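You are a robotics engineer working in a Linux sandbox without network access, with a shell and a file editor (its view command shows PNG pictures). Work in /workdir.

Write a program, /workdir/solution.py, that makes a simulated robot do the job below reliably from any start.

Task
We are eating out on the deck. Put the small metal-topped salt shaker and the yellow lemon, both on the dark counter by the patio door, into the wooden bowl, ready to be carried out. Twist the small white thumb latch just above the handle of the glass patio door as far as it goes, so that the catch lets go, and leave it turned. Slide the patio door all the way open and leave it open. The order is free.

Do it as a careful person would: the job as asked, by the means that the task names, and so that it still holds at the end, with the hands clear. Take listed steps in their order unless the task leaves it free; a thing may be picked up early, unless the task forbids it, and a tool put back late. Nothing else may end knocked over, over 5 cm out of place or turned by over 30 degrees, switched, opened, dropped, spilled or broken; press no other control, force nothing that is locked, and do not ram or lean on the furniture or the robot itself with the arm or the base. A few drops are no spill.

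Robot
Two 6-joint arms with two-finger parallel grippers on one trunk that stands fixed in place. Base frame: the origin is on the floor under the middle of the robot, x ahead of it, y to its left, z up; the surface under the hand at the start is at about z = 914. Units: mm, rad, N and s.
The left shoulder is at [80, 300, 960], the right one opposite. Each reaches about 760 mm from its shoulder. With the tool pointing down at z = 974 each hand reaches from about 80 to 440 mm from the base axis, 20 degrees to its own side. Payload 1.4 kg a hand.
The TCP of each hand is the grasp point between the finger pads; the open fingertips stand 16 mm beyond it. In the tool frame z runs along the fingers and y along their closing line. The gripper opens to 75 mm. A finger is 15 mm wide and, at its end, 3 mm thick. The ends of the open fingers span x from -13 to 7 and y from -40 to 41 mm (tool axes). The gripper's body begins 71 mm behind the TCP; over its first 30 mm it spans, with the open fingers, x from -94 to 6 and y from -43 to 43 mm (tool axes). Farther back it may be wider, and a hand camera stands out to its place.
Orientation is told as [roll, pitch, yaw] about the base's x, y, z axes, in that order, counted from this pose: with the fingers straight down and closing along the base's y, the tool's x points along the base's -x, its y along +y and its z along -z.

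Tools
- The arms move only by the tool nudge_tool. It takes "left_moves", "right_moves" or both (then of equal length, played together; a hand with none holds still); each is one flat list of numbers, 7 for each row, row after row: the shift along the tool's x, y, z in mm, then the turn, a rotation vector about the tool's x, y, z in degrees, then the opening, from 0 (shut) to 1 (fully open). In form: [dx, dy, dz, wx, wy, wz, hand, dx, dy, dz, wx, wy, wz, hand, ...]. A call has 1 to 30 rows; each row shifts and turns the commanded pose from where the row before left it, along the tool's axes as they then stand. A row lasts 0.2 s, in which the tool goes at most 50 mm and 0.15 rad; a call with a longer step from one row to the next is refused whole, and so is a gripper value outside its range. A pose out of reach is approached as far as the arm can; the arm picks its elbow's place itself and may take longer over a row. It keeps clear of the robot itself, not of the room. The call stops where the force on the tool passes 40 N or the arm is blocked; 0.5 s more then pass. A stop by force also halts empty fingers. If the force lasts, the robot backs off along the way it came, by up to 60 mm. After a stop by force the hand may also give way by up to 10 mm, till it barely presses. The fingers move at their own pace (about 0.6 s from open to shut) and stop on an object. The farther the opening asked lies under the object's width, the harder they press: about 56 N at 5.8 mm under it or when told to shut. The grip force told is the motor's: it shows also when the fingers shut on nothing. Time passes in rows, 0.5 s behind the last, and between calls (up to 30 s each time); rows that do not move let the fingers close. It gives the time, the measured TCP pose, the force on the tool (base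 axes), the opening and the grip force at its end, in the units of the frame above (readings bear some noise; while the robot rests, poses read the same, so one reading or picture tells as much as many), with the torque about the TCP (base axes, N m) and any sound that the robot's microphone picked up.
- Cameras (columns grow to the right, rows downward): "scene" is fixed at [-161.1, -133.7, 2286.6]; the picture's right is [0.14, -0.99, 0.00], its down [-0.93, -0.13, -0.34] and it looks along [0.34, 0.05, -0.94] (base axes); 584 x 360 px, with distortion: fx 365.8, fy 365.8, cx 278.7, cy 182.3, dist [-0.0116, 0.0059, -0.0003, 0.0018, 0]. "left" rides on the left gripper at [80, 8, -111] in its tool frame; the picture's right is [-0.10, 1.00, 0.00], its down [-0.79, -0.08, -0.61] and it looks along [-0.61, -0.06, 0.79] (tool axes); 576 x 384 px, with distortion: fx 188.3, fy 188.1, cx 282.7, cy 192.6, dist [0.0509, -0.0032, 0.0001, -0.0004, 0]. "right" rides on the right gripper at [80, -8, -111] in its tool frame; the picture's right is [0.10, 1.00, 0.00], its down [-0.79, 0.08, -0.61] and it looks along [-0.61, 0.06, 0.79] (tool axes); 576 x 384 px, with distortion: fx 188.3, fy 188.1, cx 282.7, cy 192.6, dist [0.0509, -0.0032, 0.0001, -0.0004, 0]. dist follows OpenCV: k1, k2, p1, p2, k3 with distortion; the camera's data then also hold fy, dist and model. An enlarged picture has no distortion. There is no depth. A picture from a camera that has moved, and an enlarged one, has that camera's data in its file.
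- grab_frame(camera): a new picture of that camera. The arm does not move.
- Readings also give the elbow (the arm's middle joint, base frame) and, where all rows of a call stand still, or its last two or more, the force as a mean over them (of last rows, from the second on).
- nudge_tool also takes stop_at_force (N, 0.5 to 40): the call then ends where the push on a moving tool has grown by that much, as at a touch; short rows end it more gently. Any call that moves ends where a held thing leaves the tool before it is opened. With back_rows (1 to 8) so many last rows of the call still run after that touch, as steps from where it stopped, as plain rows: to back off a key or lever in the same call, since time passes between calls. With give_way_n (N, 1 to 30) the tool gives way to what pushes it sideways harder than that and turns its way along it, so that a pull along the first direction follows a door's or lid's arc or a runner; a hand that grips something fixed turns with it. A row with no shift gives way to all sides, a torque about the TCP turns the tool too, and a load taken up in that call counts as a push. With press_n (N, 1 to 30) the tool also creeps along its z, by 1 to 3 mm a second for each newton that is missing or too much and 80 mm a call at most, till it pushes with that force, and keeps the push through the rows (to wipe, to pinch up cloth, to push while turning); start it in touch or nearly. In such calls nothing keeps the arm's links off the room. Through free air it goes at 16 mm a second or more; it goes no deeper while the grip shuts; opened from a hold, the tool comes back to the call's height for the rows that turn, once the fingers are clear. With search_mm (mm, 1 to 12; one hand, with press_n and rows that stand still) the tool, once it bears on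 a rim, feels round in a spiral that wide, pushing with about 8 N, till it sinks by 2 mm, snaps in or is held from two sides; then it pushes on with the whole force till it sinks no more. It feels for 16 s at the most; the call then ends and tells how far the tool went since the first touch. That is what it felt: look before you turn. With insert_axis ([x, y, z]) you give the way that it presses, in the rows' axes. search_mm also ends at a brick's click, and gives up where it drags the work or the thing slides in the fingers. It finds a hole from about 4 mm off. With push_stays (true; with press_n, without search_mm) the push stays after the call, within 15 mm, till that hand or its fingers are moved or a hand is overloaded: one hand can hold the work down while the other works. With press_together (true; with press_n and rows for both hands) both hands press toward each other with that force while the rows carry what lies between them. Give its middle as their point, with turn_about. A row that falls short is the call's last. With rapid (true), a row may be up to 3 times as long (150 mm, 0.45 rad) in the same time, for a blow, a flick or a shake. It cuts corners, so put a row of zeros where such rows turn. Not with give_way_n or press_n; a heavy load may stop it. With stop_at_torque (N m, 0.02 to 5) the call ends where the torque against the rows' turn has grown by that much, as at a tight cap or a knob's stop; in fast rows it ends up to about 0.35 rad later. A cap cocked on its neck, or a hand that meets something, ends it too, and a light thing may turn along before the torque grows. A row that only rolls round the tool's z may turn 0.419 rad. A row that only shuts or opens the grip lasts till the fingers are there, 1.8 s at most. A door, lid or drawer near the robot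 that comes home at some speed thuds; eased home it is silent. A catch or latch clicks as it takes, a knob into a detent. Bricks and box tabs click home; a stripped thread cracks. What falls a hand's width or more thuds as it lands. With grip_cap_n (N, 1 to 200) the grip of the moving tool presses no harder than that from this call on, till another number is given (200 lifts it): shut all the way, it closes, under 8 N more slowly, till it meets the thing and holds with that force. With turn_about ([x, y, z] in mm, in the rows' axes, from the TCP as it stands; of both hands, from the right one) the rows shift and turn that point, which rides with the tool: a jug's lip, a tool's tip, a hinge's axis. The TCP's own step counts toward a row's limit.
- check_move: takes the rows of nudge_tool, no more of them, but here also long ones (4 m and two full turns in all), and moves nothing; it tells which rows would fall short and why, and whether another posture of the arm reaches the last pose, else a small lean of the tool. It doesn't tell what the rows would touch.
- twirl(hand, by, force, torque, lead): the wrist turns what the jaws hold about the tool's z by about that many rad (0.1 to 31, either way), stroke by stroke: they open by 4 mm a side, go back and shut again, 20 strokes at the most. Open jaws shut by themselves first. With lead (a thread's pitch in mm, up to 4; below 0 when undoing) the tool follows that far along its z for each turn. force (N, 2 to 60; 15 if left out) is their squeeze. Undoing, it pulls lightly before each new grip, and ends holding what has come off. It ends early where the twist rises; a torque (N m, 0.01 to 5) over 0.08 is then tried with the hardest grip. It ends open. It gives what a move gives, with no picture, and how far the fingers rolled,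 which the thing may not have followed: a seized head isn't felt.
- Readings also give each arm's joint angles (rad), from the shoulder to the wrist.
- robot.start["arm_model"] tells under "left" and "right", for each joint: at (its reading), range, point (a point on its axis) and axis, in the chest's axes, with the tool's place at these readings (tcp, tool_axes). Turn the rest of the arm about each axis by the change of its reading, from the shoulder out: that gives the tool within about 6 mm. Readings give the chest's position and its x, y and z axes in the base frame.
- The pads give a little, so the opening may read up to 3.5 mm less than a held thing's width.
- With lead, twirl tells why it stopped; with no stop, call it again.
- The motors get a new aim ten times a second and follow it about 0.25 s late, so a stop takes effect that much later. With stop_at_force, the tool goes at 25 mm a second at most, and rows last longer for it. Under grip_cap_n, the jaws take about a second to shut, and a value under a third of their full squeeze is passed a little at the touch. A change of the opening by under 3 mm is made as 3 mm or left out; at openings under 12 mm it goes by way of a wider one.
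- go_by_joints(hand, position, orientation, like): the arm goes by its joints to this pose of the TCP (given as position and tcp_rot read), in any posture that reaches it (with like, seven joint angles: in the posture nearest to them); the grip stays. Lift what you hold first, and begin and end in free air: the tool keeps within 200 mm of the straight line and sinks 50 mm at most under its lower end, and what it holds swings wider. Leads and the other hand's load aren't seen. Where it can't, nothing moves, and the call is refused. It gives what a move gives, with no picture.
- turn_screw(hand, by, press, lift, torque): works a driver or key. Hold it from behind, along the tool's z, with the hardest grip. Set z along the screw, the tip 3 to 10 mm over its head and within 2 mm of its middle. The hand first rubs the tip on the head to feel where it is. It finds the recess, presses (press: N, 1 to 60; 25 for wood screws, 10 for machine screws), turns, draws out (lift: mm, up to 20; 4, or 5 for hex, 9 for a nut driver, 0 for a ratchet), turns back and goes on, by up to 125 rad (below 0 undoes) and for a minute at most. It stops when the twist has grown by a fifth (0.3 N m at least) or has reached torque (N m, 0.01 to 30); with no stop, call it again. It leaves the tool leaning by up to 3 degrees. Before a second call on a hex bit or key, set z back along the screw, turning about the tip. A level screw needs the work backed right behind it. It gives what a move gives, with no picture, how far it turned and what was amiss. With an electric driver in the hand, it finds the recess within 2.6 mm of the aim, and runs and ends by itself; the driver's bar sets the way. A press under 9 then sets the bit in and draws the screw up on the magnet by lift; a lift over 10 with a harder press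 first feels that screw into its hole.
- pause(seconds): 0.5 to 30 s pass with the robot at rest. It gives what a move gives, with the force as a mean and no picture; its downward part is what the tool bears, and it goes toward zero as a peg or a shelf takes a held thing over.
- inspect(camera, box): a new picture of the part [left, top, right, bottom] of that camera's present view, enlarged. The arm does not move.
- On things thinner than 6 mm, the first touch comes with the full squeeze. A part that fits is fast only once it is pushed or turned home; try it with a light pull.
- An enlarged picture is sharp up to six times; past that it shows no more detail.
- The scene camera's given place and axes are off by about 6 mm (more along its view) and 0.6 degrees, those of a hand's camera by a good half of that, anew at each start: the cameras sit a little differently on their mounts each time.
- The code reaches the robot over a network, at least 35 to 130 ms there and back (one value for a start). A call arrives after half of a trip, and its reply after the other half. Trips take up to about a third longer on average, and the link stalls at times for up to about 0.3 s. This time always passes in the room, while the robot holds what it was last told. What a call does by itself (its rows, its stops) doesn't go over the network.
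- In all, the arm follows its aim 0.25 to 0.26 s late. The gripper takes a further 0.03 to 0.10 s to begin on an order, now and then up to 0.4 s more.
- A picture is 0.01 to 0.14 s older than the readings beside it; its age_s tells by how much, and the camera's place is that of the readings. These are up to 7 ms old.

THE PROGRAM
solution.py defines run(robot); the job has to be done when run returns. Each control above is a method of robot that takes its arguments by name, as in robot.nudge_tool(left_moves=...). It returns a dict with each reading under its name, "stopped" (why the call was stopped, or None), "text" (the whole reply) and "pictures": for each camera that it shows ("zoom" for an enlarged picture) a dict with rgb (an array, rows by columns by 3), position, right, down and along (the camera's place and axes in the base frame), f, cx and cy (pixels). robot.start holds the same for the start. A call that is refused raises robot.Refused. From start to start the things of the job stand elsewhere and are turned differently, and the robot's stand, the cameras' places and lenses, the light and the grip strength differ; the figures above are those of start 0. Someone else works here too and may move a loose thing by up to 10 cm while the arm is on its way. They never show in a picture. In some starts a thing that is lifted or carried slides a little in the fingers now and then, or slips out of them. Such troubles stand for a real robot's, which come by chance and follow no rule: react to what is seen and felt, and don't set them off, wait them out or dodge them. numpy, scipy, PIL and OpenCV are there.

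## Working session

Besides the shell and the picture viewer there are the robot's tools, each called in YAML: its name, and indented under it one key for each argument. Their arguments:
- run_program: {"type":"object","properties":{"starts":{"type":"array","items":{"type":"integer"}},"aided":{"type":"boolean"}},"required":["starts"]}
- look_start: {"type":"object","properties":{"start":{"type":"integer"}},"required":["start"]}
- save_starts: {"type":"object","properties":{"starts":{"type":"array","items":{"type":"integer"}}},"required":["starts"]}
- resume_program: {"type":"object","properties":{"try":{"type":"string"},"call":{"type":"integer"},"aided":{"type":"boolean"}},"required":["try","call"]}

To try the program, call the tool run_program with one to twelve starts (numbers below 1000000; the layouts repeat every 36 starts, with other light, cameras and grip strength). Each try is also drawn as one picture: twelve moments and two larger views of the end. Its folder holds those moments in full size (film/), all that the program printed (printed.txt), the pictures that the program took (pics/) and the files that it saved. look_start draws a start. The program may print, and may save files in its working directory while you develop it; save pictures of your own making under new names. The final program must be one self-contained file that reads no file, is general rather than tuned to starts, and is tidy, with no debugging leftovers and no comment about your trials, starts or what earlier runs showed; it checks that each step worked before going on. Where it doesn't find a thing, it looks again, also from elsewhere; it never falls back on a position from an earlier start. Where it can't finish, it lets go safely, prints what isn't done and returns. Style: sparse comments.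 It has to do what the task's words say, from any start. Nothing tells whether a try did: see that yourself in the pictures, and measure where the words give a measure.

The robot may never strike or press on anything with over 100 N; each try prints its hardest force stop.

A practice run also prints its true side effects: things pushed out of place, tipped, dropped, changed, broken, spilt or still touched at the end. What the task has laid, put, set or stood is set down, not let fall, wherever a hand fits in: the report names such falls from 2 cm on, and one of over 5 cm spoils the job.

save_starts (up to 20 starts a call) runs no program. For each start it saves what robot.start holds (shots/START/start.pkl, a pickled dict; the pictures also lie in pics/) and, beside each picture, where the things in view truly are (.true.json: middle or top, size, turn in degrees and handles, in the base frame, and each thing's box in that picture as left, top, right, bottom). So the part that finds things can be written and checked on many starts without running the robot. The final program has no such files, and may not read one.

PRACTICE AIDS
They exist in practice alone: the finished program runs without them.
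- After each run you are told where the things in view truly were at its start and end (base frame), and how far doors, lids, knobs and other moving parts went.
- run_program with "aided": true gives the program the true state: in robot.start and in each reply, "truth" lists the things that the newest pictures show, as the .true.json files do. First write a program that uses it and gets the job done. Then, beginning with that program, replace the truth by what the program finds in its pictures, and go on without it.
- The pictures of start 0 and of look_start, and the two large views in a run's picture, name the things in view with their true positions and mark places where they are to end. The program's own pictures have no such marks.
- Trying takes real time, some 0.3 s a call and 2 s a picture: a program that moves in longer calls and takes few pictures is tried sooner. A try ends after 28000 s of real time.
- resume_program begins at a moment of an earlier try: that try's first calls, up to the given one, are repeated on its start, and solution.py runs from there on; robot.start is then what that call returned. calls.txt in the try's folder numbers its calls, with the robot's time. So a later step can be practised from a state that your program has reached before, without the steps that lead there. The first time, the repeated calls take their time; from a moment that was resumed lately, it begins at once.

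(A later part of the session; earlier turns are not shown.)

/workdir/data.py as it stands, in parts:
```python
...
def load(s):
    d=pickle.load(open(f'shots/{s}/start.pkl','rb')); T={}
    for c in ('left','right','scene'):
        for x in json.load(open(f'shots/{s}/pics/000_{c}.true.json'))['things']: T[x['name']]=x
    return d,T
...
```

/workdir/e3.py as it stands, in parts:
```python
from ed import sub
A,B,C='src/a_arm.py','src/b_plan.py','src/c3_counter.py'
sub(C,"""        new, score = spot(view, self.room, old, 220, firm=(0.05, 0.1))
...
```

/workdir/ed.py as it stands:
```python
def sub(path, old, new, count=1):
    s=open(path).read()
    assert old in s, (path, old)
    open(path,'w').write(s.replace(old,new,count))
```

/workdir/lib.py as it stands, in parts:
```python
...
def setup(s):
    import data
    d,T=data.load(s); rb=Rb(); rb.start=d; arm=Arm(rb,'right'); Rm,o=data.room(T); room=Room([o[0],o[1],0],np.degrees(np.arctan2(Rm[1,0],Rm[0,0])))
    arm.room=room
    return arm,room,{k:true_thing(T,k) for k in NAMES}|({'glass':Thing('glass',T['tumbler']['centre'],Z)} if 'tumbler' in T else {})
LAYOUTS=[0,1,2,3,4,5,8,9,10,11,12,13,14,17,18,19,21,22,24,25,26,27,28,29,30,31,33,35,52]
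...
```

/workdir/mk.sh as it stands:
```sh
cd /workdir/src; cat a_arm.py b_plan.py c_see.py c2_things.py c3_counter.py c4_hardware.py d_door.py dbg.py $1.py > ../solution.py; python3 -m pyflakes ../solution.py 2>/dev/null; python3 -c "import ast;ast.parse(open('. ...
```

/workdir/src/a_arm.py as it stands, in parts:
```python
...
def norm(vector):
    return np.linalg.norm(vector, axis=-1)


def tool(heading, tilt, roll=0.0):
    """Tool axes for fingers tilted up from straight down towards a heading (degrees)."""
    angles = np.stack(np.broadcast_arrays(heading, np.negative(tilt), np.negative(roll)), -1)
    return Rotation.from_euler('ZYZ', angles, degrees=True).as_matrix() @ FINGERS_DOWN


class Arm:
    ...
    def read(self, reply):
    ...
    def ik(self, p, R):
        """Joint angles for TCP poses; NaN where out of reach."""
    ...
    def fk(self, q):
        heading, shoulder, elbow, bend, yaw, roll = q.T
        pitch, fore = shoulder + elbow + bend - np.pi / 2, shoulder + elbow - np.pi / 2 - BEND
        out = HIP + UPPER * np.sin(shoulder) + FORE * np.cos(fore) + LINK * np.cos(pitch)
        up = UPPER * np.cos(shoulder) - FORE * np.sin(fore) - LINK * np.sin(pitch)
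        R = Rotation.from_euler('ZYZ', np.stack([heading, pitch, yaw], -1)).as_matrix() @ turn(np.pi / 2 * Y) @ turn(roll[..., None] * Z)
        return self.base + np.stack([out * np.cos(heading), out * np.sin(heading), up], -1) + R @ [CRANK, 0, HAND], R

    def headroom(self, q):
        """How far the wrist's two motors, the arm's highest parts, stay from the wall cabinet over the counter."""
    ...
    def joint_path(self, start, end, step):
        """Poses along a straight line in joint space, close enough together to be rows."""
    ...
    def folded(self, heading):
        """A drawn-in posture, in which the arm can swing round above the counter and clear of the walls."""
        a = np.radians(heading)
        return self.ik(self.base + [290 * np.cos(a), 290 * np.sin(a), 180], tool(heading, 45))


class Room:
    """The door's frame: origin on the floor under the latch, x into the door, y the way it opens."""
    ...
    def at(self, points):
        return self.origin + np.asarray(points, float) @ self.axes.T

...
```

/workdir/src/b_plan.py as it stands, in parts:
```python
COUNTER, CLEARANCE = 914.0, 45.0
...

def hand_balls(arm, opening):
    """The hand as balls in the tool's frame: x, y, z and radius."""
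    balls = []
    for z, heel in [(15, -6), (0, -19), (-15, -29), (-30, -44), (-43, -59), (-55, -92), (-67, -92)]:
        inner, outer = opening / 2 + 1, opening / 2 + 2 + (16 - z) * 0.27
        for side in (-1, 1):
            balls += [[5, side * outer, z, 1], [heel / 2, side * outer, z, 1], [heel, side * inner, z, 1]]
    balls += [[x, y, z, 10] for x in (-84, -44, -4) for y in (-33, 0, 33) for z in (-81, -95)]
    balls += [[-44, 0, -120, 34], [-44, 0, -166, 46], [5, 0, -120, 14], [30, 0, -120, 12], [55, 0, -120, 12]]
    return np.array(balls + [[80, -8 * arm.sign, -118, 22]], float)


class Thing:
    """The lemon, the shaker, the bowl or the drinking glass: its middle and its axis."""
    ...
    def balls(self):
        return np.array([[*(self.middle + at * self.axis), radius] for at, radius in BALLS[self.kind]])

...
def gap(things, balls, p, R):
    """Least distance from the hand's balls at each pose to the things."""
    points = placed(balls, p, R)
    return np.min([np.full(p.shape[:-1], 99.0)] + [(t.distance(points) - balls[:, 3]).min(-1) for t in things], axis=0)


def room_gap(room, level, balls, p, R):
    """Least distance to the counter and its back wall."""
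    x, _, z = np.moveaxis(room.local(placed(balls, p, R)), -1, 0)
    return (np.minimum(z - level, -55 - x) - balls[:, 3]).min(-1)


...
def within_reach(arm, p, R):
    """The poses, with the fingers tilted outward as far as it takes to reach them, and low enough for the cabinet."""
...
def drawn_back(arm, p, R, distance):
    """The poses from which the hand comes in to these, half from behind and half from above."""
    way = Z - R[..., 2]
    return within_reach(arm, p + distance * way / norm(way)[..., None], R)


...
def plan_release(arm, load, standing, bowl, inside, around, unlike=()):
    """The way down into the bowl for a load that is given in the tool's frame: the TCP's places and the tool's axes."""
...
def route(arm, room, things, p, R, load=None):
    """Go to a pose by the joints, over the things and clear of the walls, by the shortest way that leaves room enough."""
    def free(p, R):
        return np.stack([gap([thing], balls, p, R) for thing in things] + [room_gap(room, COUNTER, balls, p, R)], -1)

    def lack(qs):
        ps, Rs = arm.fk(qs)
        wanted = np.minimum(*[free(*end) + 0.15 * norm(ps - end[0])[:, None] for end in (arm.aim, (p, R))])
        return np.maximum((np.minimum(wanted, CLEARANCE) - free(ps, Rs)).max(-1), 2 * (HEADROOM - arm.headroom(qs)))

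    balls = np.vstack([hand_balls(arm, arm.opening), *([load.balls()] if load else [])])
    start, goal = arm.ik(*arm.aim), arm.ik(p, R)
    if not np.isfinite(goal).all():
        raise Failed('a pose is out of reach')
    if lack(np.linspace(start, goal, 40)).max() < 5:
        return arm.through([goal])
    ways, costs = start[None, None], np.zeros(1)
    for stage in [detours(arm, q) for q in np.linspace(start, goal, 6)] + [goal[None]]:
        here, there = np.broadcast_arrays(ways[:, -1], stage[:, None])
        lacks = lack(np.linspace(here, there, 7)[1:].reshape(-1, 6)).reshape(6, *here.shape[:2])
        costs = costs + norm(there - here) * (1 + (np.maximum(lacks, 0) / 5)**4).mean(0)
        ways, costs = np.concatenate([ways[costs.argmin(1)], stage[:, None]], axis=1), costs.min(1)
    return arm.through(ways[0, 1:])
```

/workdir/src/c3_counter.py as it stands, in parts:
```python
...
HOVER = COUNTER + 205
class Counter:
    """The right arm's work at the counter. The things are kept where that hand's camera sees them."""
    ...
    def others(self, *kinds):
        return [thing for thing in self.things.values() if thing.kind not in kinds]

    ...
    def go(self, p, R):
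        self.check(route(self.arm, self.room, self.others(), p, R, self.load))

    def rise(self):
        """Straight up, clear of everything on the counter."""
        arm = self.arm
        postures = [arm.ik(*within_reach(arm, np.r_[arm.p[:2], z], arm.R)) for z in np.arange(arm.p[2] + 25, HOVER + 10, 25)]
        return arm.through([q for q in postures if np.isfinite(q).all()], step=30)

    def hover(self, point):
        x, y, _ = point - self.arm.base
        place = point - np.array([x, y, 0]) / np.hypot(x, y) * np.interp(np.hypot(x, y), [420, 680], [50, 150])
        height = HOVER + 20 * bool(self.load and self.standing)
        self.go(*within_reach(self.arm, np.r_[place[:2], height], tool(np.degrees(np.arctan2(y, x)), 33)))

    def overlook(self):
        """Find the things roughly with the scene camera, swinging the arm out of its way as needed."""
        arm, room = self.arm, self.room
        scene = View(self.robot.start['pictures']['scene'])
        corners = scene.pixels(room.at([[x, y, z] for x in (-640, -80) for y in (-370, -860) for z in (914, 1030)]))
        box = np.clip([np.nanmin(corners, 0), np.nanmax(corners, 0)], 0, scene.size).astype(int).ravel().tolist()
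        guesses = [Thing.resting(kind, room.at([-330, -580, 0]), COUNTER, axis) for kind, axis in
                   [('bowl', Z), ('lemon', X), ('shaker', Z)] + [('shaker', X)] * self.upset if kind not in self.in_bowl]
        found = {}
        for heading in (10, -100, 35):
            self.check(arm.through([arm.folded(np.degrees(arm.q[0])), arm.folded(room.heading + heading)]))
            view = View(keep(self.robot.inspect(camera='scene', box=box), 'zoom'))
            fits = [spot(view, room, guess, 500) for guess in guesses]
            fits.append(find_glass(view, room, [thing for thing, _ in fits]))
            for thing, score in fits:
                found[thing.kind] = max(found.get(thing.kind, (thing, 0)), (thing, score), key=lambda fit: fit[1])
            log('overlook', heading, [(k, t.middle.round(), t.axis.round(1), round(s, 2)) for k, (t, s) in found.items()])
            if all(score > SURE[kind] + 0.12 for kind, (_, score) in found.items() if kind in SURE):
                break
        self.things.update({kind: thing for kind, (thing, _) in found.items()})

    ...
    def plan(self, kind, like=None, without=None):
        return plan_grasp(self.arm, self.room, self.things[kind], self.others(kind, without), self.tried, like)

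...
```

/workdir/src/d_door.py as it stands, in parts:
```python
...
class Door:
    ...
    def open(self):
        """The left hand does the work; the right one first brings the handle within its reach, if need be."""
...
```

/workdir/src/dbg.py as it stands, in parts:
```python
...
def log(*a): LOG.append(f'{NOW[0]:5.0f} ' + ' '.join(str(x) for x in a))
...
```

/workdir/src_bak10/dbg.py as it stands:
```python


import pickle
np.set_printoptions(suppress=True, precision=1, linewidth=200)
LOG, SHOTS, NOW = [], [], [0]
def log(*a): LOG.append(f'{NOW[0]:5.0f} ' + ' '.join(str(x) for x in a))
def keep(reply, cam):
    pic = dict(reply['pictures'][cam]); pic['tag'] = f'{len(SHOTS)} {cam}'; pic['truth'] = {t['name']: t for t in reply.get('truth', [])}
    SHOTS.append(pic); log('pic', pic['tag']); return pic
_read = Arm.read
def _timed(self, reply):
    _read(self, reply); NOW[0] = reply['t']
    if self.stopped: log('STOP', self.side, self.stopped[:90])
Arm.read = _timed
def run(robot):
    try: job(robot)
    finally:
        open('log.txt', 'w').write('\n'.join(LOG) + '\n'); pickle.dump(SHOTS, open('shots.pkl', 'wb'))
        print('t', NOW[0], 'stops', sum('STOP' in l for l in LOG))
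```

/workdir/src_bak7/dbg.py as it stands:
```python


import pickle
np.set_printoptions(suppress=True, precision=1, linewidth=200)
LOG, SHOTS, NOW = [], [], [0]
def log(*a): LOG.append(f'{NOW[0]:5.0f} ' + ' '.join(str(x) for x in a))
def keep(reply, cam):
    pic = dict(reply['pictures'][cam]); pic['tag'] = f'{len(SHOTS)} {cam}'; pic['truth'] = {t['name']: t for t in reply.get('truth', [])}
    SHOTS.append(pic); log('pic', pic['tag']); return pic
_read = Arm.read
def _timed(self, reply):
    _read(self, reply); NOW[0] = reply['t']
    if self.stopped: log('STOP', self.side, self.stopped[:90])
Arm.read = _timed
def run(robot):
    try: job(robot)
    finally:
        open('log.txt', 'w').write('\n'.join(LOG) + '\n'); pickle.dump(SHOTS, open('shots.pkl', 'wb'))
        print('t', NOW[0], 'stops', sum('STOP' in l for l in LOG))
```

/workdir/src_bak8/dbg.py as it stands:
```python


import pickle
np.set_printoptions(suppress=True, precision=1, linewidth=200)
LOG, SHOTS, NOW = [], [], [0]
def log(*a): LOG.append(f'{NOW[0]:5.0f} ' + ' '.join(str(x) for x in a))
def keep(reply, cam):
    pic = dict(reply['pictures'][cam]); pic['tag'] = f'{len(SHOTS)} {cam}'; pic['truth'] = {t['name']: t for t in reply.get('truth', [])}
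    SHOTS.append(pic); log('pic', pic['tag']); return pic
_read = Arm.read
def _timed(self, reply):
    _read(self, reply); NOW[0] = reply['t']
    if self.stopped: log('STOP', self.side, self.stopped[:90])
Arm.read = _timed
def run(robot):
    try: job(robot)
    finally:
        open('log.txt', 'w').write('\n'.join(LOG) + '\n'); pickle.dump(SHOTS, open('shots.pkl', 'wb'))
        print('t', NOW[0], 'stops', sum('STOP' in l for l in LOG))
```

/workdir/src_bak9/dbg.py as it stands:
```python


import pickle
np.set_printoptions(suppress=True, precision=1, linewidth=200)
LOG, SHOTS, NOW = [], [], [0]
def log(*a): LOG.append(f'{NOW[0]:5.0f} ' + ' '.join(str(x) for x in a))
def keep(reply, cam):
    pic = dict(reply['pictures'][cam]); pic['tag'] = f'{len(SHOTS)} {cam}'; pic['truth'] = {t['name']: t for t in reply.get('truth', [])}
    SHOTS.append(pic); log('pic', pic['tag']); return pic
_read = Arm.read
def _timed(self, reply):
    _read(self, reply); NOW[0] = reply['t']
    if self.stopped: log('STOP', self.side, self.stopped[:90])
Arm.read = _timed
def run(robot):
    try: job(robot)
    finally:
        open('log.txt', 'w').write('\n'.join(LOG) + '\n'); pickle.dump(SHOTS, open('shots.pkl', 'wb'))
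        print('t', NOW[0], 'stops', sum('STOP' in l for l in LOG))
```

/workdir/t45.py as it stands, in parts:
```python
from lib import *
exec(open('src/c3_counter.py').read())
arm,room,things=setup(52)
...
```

```bash
cd /workdir; python3 - <<'E'
from ed import sub
sub('src/b_plan.py',"(1 + (np.maximum(lacks, 0) / 5)**4).mean(0)","(1 + np.exp(lacks / 4)).mean(0)")
E
cat > t48.py <<'E'
import sys
from lib import *
SRC=sys.argv[1]
exec(''.join(open(f'{SRC}/{n}.py').read() for n in ['b_plan','c3_counter']))
from multiprocessing import Pool
def one(job):
    s,seed=job
    arm,room,things=setup(s); out=[]; arm.opening=75
    things={k:Thing(k,t.middle,t.axis) for k,t in things.items()}
    rng=np.random.default_rng(s*10+seed)
    if seed:
        room=arm.room=Room(room.origin+np.r_[rng.normal(0,12,2),0],room.heading+rng.normal(0,.7))
        off=np.r_[rng.normal(0,10,2),rng.uniform(0,18)]
        for t in things.values(): t.middle+=off
    def through(qs,**k):
        qs=[arm.ik(*arm.aim),*qs]; Q=np.concatenate([np.linspace(a,b,20) for a,b in zip(qs,qs[1:])] or [qs]); h=arm.headroom(Q).min()
        ps,Rs=arm.fk(Q); balls=np.vstack([hand_balls(arm,arm.opening),*([c.load.balls()] if c.load else [])])
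        g=gap(c.others(),balls,ps,Rs); rows=sum(len(arm.joint_path(a,b,40)) for a,b in zip(qs,qs[1:]))
        lean=np.degrees(np.arccos(np.clip((Rs@c.load.axis)[:,2],-1,1))).max() if c.load and c.load.kind=='shaker' else 0
        arm.aim=arm.fk(qs[-1]); arm.p,arm.R=arm.aim; arm.q=qs[-1]
        out.append((s,seed,tag[0]+(c.load.kind[0].upper() if c.load else ''),h,g.min(),min(g[0],g[-1]),rows,lean,room_gap(room,COUNTER,balls,ps,Rs).min(),norm((ps-arm.base)[:,:2]).min())); return True
    arm.through=through; tag=['']
    c=Counter(None,arm,room); c.things=things
    arm.aim=arm.fk(arm.folded(room.heading+(10,-100,35)[seed%3]))
    try:
      for kind in ('lemon','shaker'):
        tag[0]='hb'; c.hover(things['bowl'].middle)
        x, y, _ = things['bowl'].middle - arm.base
        R = tool(np.degrees(np.arctan2(y, x)), 28, 90)
        tag[0]='top'; c.go(*within_reach(arm, np.r_[things['bowl'].middle[:2], HOVER] - 35 * R[:, 0], R))
        tag[0]='h'+kind[0]; c.hover(things[kind].middle)
        tag[0]='pre'; p,R,cost=c.plan(kind); c.go(*drawn_back(arm,p,R,70)); tag[0]='in'; th=things.pop(kind); arm.through([arm.ik(p,R)])
        arm.opening=57 if kind=='lemon' else 38; c.load=Thing(kind,R.T@(th.middle-p),R.T@th.axis); c.standing=kind=='shaker'
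        tag[0]='rise'; c.rise(); tag[0]='carry'; c.hover(things['bowl'].middle)
        places,R=plan_release(arm,c.load,kind=='shaker',things['bowl'],[],c.others('bowl'))
        tag[0]='over'; c.go(*within_reach(arm, np.r_[places[0][:2], max(places[0][2] + 75, HOVER - 15)], R)); c.load=None; arm.opening=75
      tag[0]='search'
      for x, y in ((-250, -450), (-250, -620), (-480, -650), (-480, -480)): c.hover(room.at([x,y,COUNTER]))
    except Failed as e: print(s,seed,tag,e)
    return out
with Pool(2) as P: rows=sum(P.map(one,[(s,k) for s in LAYOUTS for k in range(3)]),[])
for tag in dict.fromkeys(r[2] for r in rows):
    rs=[r for r in rows if r[2]==tag]; a=np.array([r[3:] for r in rs])
    print(f'{tag:8s} head',np.percentile(a[:,0],[0,5,50]).round(),'gap',np.percentile(a[:,1],[0,5,20,50]).round(),'ends',np.percentile(a[:,2],[0,5]).round(),'rows',a[:,3].mean().round(1),'lean',a[:,4].max().round(),'room',a[:,5].min().round(),'rmin',a[:,6].min().round(),
      'worst',[(r[0],r[1],round(r[4]),round(r[5])) for r in sorted(rs,key=lambda r:r[4])[:4]])
E
time python3 t48.py src_bak10; time python3 t48.py src
```

```text
hb       head [19. 25. 58.] gap [42. 55. 62. 69.] ends [42. 56.] rows 7.6 lean 0.0 room 133.0 rmin 244.0 worst [(29, 2, 42, 42), (5, 2, 44, 44), (11, 2, 48, 48), (11, 2, 48, 48)]
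top      head [26. 27. 88.] gap [43. 47. 51. 57.] ends [48. 55.] rows 13.0 lean 0.0 room 159.0 rmin 305.0 worst [(11, 2, 43, 48), (11, 2, 43, 48), (5, 2, 45, 55), (5, 2, 45, 55)]
hl       head [22. 23. 26.] gap [22. 30. 31. 38.] ends [22. 32.] rows 16.6 lean 0.0 room 134.0 rmin 342.0 worst [(5, 2, 22, 22), (29, 2, 28, 28), (10, 1, 29, 31), (35, 2, 30, 55)]
pre      head [22. 24. 28.] gap [-6. 15. 27. 36.] ends [-3. 16.] rows 6.0 lean 0.0 room 61.0 rmin 290.0 worst [(17, 1, -6, -3), (17, 2, -3, 0), (21, 1, 0, 0), (17, 0, 1, 2)]
in       head [47. 59. 91.] gap [-8.  8. 20. 36.] ends [-7. 10.] rows 2.0 lean 0.0 room -0.0 rmin 332.0 worst [(21, 1, -8, -5), (17, 1, -7, -7), (21, 0, -5, -1), (21, 2, -4, -4)]
riseL    head [25. 25. 31.] gap [-7.  3. 19. 24.] ends [-7.  3.] rows 6.7 lean 0.0 room -1.0 rmin 430.0 worst [(17, 1, -7, -7), (21, 1, -5, -5), (21, 2, -4, -4), (21, 0, -2, -1)]
carryL   head [22. 23. 28.] gap [30. 36. 40. 49.] ends [39. 47.] rows 13.5 lean 0.0 room 80.0 rmin 305.0 worst [(21, 1, 30, 43), (52, 1, 33, 56), (24, 2, 34, 52), (29, 2, 34, 46)]
overL    head [23. 25. 75.] gap [39. 50. 55. 63.] ends [39. 50.] rows 3.2 lean 0.0 room 128.0 rmin 305.0 worst [(11, 2, 39, 39), (5, 2, 45, 46), (29, 2, 46, 46), (14, 2, 47, 47)]
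hs       head [21. 23. 26.] gap [31. 33. 42. 55.] ends [33. 55.] rows 19.7 lean 0.0 room 128.0 rmin 210.0 worst [(35, 0, 31, 69), (27, 2, 32, 55), (31, 1, 32, 57), (21, 1, 32, 33)]
riseS    head [25. 25. 28.] gap [35. 46. 52. 79.] ends [35. 46.] rows 5.7 lean 21.0 room -3.0 rmin 351.0 worst [(21, 1, 35, 35), (21, 0, 35, 35), (21, 2, 36, 36), (25, 2, 45, 45)]
carryS   head [16. 18. 24.] gap [ 6. 18. 26. 33.] ends [12. 30.] rows 12.6 lean 33.0 room 90.0 rmin 243.0 worst [(35, 2, 6, 42), (5, 2, 9, 27), (11, 2, 11, 12), (24, 1, 17, 40)]
overS    head [24. 25. 78.] gap [12. 30. 35. 41.] ends [12. 30.] rows 2.0 lean 11.0 room 105.0 rmin 305.0 worst [(11, 2, 12, 12), (5, 2, 27, 27), (29, 2, 28, 28), (21, 1, 29, 29)]
search   head [21. 23. 29.] gap [18. 29. 39. 66.] ends [20. 30.] rows 7.4 lean 0.0 room 86.0 rmin 193.0 worst [(5, 2, 18, 20), (52, 1, 19, 20), (5, 2, 20, 20), (52, 1, 20, 20)]
hb       head [23. 25. 56.] gap [42. 55. 62. 68.] ends [42. 56.] rows 8.1 lean 0.0 room 133.0 rmin 290.0 worst [(29, 2, 42, 42), (5, 2, 44, 44), (11, 2, 45, 48), (11, 2, 48, 48)]
top      head [26. 27. 88.] gap [43. 47. 51. 57.] ends [48. 55.] rows 13.0 lean 0.0 room 159.0 rmin 305.0 worst [(11, 2, 43, 48), (11, 2, 43, 48), (5, 2, 45, 55), (5, 2, 45, 55)]
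hl       head [23. 24. 26.] gap [22. 32. 41. 45.] ends [22. 32.] rows 17.8 lean 0.0 room 134.0 rmin 290.0 worst [(5, 2, 22, 22), (29, 2, 28, 28), (29, 1, 31, 31), (10, 1, 31, 31)]
pre      head [25. 25. 28.] gap [-4. 16. 27. 36.] ends [-3. 16.] rows 6.3 lean 0.0 room 61.0 rmin 305.0 worst [(17, 1, -4, -3), (17, 2, -1, 0), (21, 1, 0, 0), (17, 0, 2, 2)]
in       head [47. 59. 91.] gap [-8.  8. 20. 36.] ends [-7. 10.] rows 2.0 lean 0.0 room -0.0 rmin 332.0 worst [(21, 1, -8, -5), (17, 1, -7, -7), (21, 0, -5, -1), (21, 2, -4, -4)]
riseL    head [25. 25. 31.] gap [-7.  3. 19. 24.] ends [-7.  3.] rows 6.7 lean 0.0 room -1.0 rmin 430.0 worst [(17, 1, -7, -7), (21, 1, -5, -5), (21, 2, -4, -4), (21, 0, -2, -1)]
carryL   head [22. 23. 25.] gap [36. 39. 43. 48.] ends [39. 47.] rows 13.4 lean 0.0 room 80.0 rmin 290.0 worst [(24, 2, 36, 52), (35, 2, 37, 66), (35, 1, 38, 68), (11, 2, 39, 39)]
overL    head [23. 25. 75.] gap [39. 50. 55. 63.] ends [39. 50.] rows 3.2 lean 0.0 room 128.0 rmin 305.0 worst [(11, 2, 39, 39), (5, 2, 45, 46), (29, 2, 46, 46), (14, 2, 47, 47)]
hs       head [23. 24. 28.] gap [32. 44. 49. 56.] ends [33. 55.] rows 21.1 lean 0.0 room 133.0 rmin 290.0 worst [(21, 1, 32, 33), (31, 1, 41, 57), (0, 1, 42, 63), (10, 2, 43, 62)]
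riseS    head [25. 25. 28.] gap [35. 46. 52. 79.] ends [35. 46.] rows 5.7 lean 21.0 room -3.0 rmin 351.0 worst [(21, 1, 35, 35), (21, 0, 35, 35), (21, 2, 36, 36), (25, 2, 45, 45)]
carryS   head [21. 23. 26.] gap [12. 31. 44. 52.] ends [12. 31.] rows 13.1 lean 30.0 room 90.0 rmin 290.0 worst [(11, 2, 12, 12), (5, 2, 27, 27), (29, 2, 28, 28), (11, 1, 31, 31)]
overS    head [23. 24. 75.] gap [12. 31. 50. 57.] ends [12. 31.] rows 2.1 lean 11.0 room 105.0 rmin 305.0 worst [(11, 2, 12, 12), (5, 2, 27, 27), (29, 2, 28, 28), (11, 1, 31, 31)]
search   head [21. 23. 26.] gap [20. 29. 43. 62.] ends [20. 30.] rows 7.7 lean 0.0 room 143.0 rmin 209.0 worst [(5, 2, 20, 20), (5, 2, 20, 20), (52, 1, 20, 20), (52, 1, 20, 20)]
real	1m1.042s
user	1m53.892s
sys	0m4.442s

real	3m7.282s
user	5m26.339s
sys	0m30.296s
```

```bash
cd /workdir; python3 - <<'E'
from ed import sub
sub('src/b_plan.py','''def hand_balls(arm, opening):
    """The hand as balls in the tool's frame: x, y, z and radius."""
    balls = []
''','''def hand_balls(arm, opening, load=None):
    """The hand and its load as balls in the tool's frame: x, y, z and radius."""
    balls = list(load.balls()) if load else []
''')
sub('src/b_plan.py',"    balls = np.vstack([hand_balls(arm, arm.opening), *([load.balls()] if load else [])])\n","    balls = hand_balls(arm, arm.opening, load)\n")
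s=open('src/c3_counter.py').read()
a=s.index('    def hover(self'); b=s.index('    def overlook')
s=s[:a]+'''    def hover(self, point):
        """Go where the hand's camera sees a point well, farther back if there is little room."""
        arm = self.arm
        x, y, _ = point - arm.base
        backs = np.interp(np.hypot(x, y), [420, 680], [50, 150]) + np.arange(0, 61, 15)
        places = np.r_[point[:2], HOVER + 20 * bool(self.load and self.standing)] - np.outer(backs, [x, y, 0]) / np.hypot(x, y)
        p, R = within_reach(arm, places, tool(np.degrees(np.arctan2(y, x)), 33))
        free = gap(self.others(), hand_balls(arm, arm.opening, self.load), p, np.broadcast_to(R, (len(p), 3, 3)))
        choice = np.argmax(np.minimum(free, 38) - backs / 20)
        self.go(p[choice], R[choice])

'''+s[b:]
s=s.replace("p, R = within_reach(arm, places, tool(np.degrees(np.arctan2(y, x)), 33))","p, R = within_reach(arm, places, tool(np.degrees(np.arctan2(y, x)), np.full(len(backs), 33)))")
s=s.replace("p, np.broadcast_to(R, (len(p), 3, 3)))","p, R)")
open('src/c3_counter.py','w').write(s)
E
sed -n '/def hover/,/def overlook/p' src/c3_counter.py; time python3 t48.py src
```

```text
    def hover(self, point):
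        """Go where the hand's camera sees a point well, farther back if there is little room."""
        arm = self.arm
        x, y, _ = point - arm.base
        backs = np.interp(np.hypot(x, y), [420, 680], [50, 150]) + np.arange(0, 61, 15)
        places = np.r_[point[:2], HOVER + 20 * bool(self.load and self.standing)] - np.outer(backs, [x, y, 0]) / np.hypot(x, y)
        p, R = within_reach(arm, places, tool(np.degrees(np.arctan2(y, x)), np.full(len(backs), 33)))
        free = gap(self.others(), hand_balls(arm, arm.opening, self.load), p, R)
        choice = np.argmax(np.minimum(free, 38) - backs / 20)
        self.go(p[choice], R[choice])

    def overlook(self):
hb       head [23. 25. 56.] gap [42. 55. 62. 68.] ends [42. 56.] rows 8.1 lean 0.0 room 133.0 rmin 290.0 worst [(29, 2, 42, 42), (5, 2, 44, 44), (11, 2, 45, 48), (11, 2, 48, 48)]
top      head [26. 27. 88.] gap [43. 47. 51. 57.] ends [48. 55.] rows 13.0 lean 0.0 room 159.0 rmin 305.0 worst [(11, 2, 43, 48), (11, 2, 43, 48), (5, 2, 45, 55), (5, 2, 45, 55)]
hl       head [23. 24. 26.] gap [22. 37. 41. 45.] ends [22. 37.] rows 17.8 lean 0.0 room 139.0 rmin 290.0 worst [(5, 2, 22, 22), (11, 2, 33, 33), (10, 1, 33, 35), (21, 1, 36, 36)]
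pre      head [25. 25. 28.] gap [-4. 16. 27. 36.] ends [-3. 16.] rows 6.3 lean 0.0 room 61.0 rmin 305.0 worst [(17, 1, -4, -3), (17, 2, -1, 0), (21, 1, 0, 0), (17, 0, 2, 2)]
in       head [47. 59. 91.] gap [-8.  8. 20. 36.] ends [-7. 10.] rows 2.0 lean 0.0 room -0.0 rmin 332.0 worst [(21, 1, -8, -5), (17, 1, -7, -7), (21, 0, -5, -1), (21, 2, -4, -4)]
riseL    head [25. 25. 31.] gap [-7.  3. 19. 24.] ends [-7.  3.] rows 6.7 lean 0.0 room -1.0 rmin 430.0 worst [(17, 1, -7, -7), (21, 1, -5, -5), (21, 2, -4, -4), (21, 0, -2, -1)]
carryL   head [22. 23. 25.] gap [36. 39. 43. 48.] ends [39. 47.] rows 13.4 lean 0.0 room 80.0 rmin 290.0 worst [(24, 2, 36, 52), (35, 2, 37, 66), (35, 1, 38, 68), (11, 2, 39, 39)]
overL    head [23. 25. 75.] gap [39. 50. 55. 63.] ends [39. 50.] rows 3.2 lean 0.0 room 128.0 rmin 305.0 worst [(11, 2, 39, 39), (5, 2, 45, 46), (29, 2, 46, 46), (14, 2, 47, 47)]
hs       head [23. 24. 28.] gap [38. 44. 49. 56.] ends [38. 55.] rows 21.2 lean 0.0 room 133.0 rmin 290.0 worst [(21, 1, 38, 38), (31, 1, 41, 57), (0, 1, 42, 63), (10, 2, 43, 62)]
riseS    head [25. 25. 28.] gap [35. 46. 52. 79.] ends [35. 46.] rows 5.7 lean 21.0 room -3.0 rmin 351.0 worst [(21, 1, 35, 35), (21, 0, 35, 35), (21, 2, 36, 36), (25, 2, 45, 45)]
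carryS   head [21. 23. 26.] gap [28. 39. 46. 52.] ends [28. 40.] rows 13.1 lean 30.0 room 90.0 rmin 278.0 worst [(29, 2, 28, 28), (12, 2, 37, 37), (0, 0, 38, 67), (52, 2, 39, 39)]
overS    head [23. 24. 75.] gap [28. 39. 50. 57.] ends [28. 40.] rows 2.6 lean 19.0 room 105.0 rmin 278.0 worst [(29, 2, 28, 28), (12, 2, 37, 37), (29, 1, 37, 41), (52, 2, 39, 39)]
search   head [21. 23. 26.] gap [34. 38. 44. 62.] ends [36. 38.] rows 7.6 lean 0.0 room 143.0 rmin 209.0 worst [(18, 2, 34, 36), (5, 2, 36, 36), (5, 2, 36, 36), (8, 1, 36, 61)]
real	3m5.754s
user	5m25.207s
sys	0m30.467s
```

```bash
cd /workdir; cat > t49.py <<'E'
import glob,re,numpy as np
np.set_printoptions(suppress=True,precision=1,linewidth=200)
vec=lambda s:[np.array(x.split(),float) for x in re.findall(r'\[([^\]]*)\]',s)]
rows=[]
for f in sorted(glob.glob('runs/0[5-6]*/log.txt')):
    rel=None;kind=None
    for l in open(f):
        if ' plan ' in l: kind=l.split()[2]
        if ' release ' in l: rel=vec(l)
        if 'sight bowl' in l and rel is not None and kind=='shaker' and abs(rel[2][2])>.9:
            sh=vec(l)[-1]; side=rel[0]*[1,1,0]; side/=np.linalg.norm(side)
            rows.append((f[5:-8],sh@side,np.linalg.norm(sh[:2]),sh[2]))
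a=np.array([r[1:] for r in rows]); print(len(a)); print(np.percentile(a,[0,5,25,50,75,95,100],axis=0))
print(sorted(rows,key=lambda r:r[1])[:6])
E
python3 t49.py
```

```text
4
[[-7.4  0.  -7. ]
 [-6.3  0.3 -7. ]
 [-1.9  1.6 -6.8]
 [ 0.6  4.7 -3.4]
 [ 2.7  7.5  0.5]
 [ 6.4  7.7  1.6]
 [ 7.3  7.8  1.9]]
[('063_start5013', np.float64(-7.43876333808248), np.float64(7.8089692021418555), np.float64(-7.0)), ('067_start5056', np.float64(0.0), np.float64(0.0), np.float64(0.0)), ('063_start5021', np.float64(1.1823031469732137), np.float64(2.1023796041628637), np.float64(-6.8)), ('063_start5025', np.float64(7.293582386831328), np.float64(7.340980860893182), np.float64(1.9))]
```

```bash
cd /workdir; sh mk.sh x21
```

```text
(no output)
```

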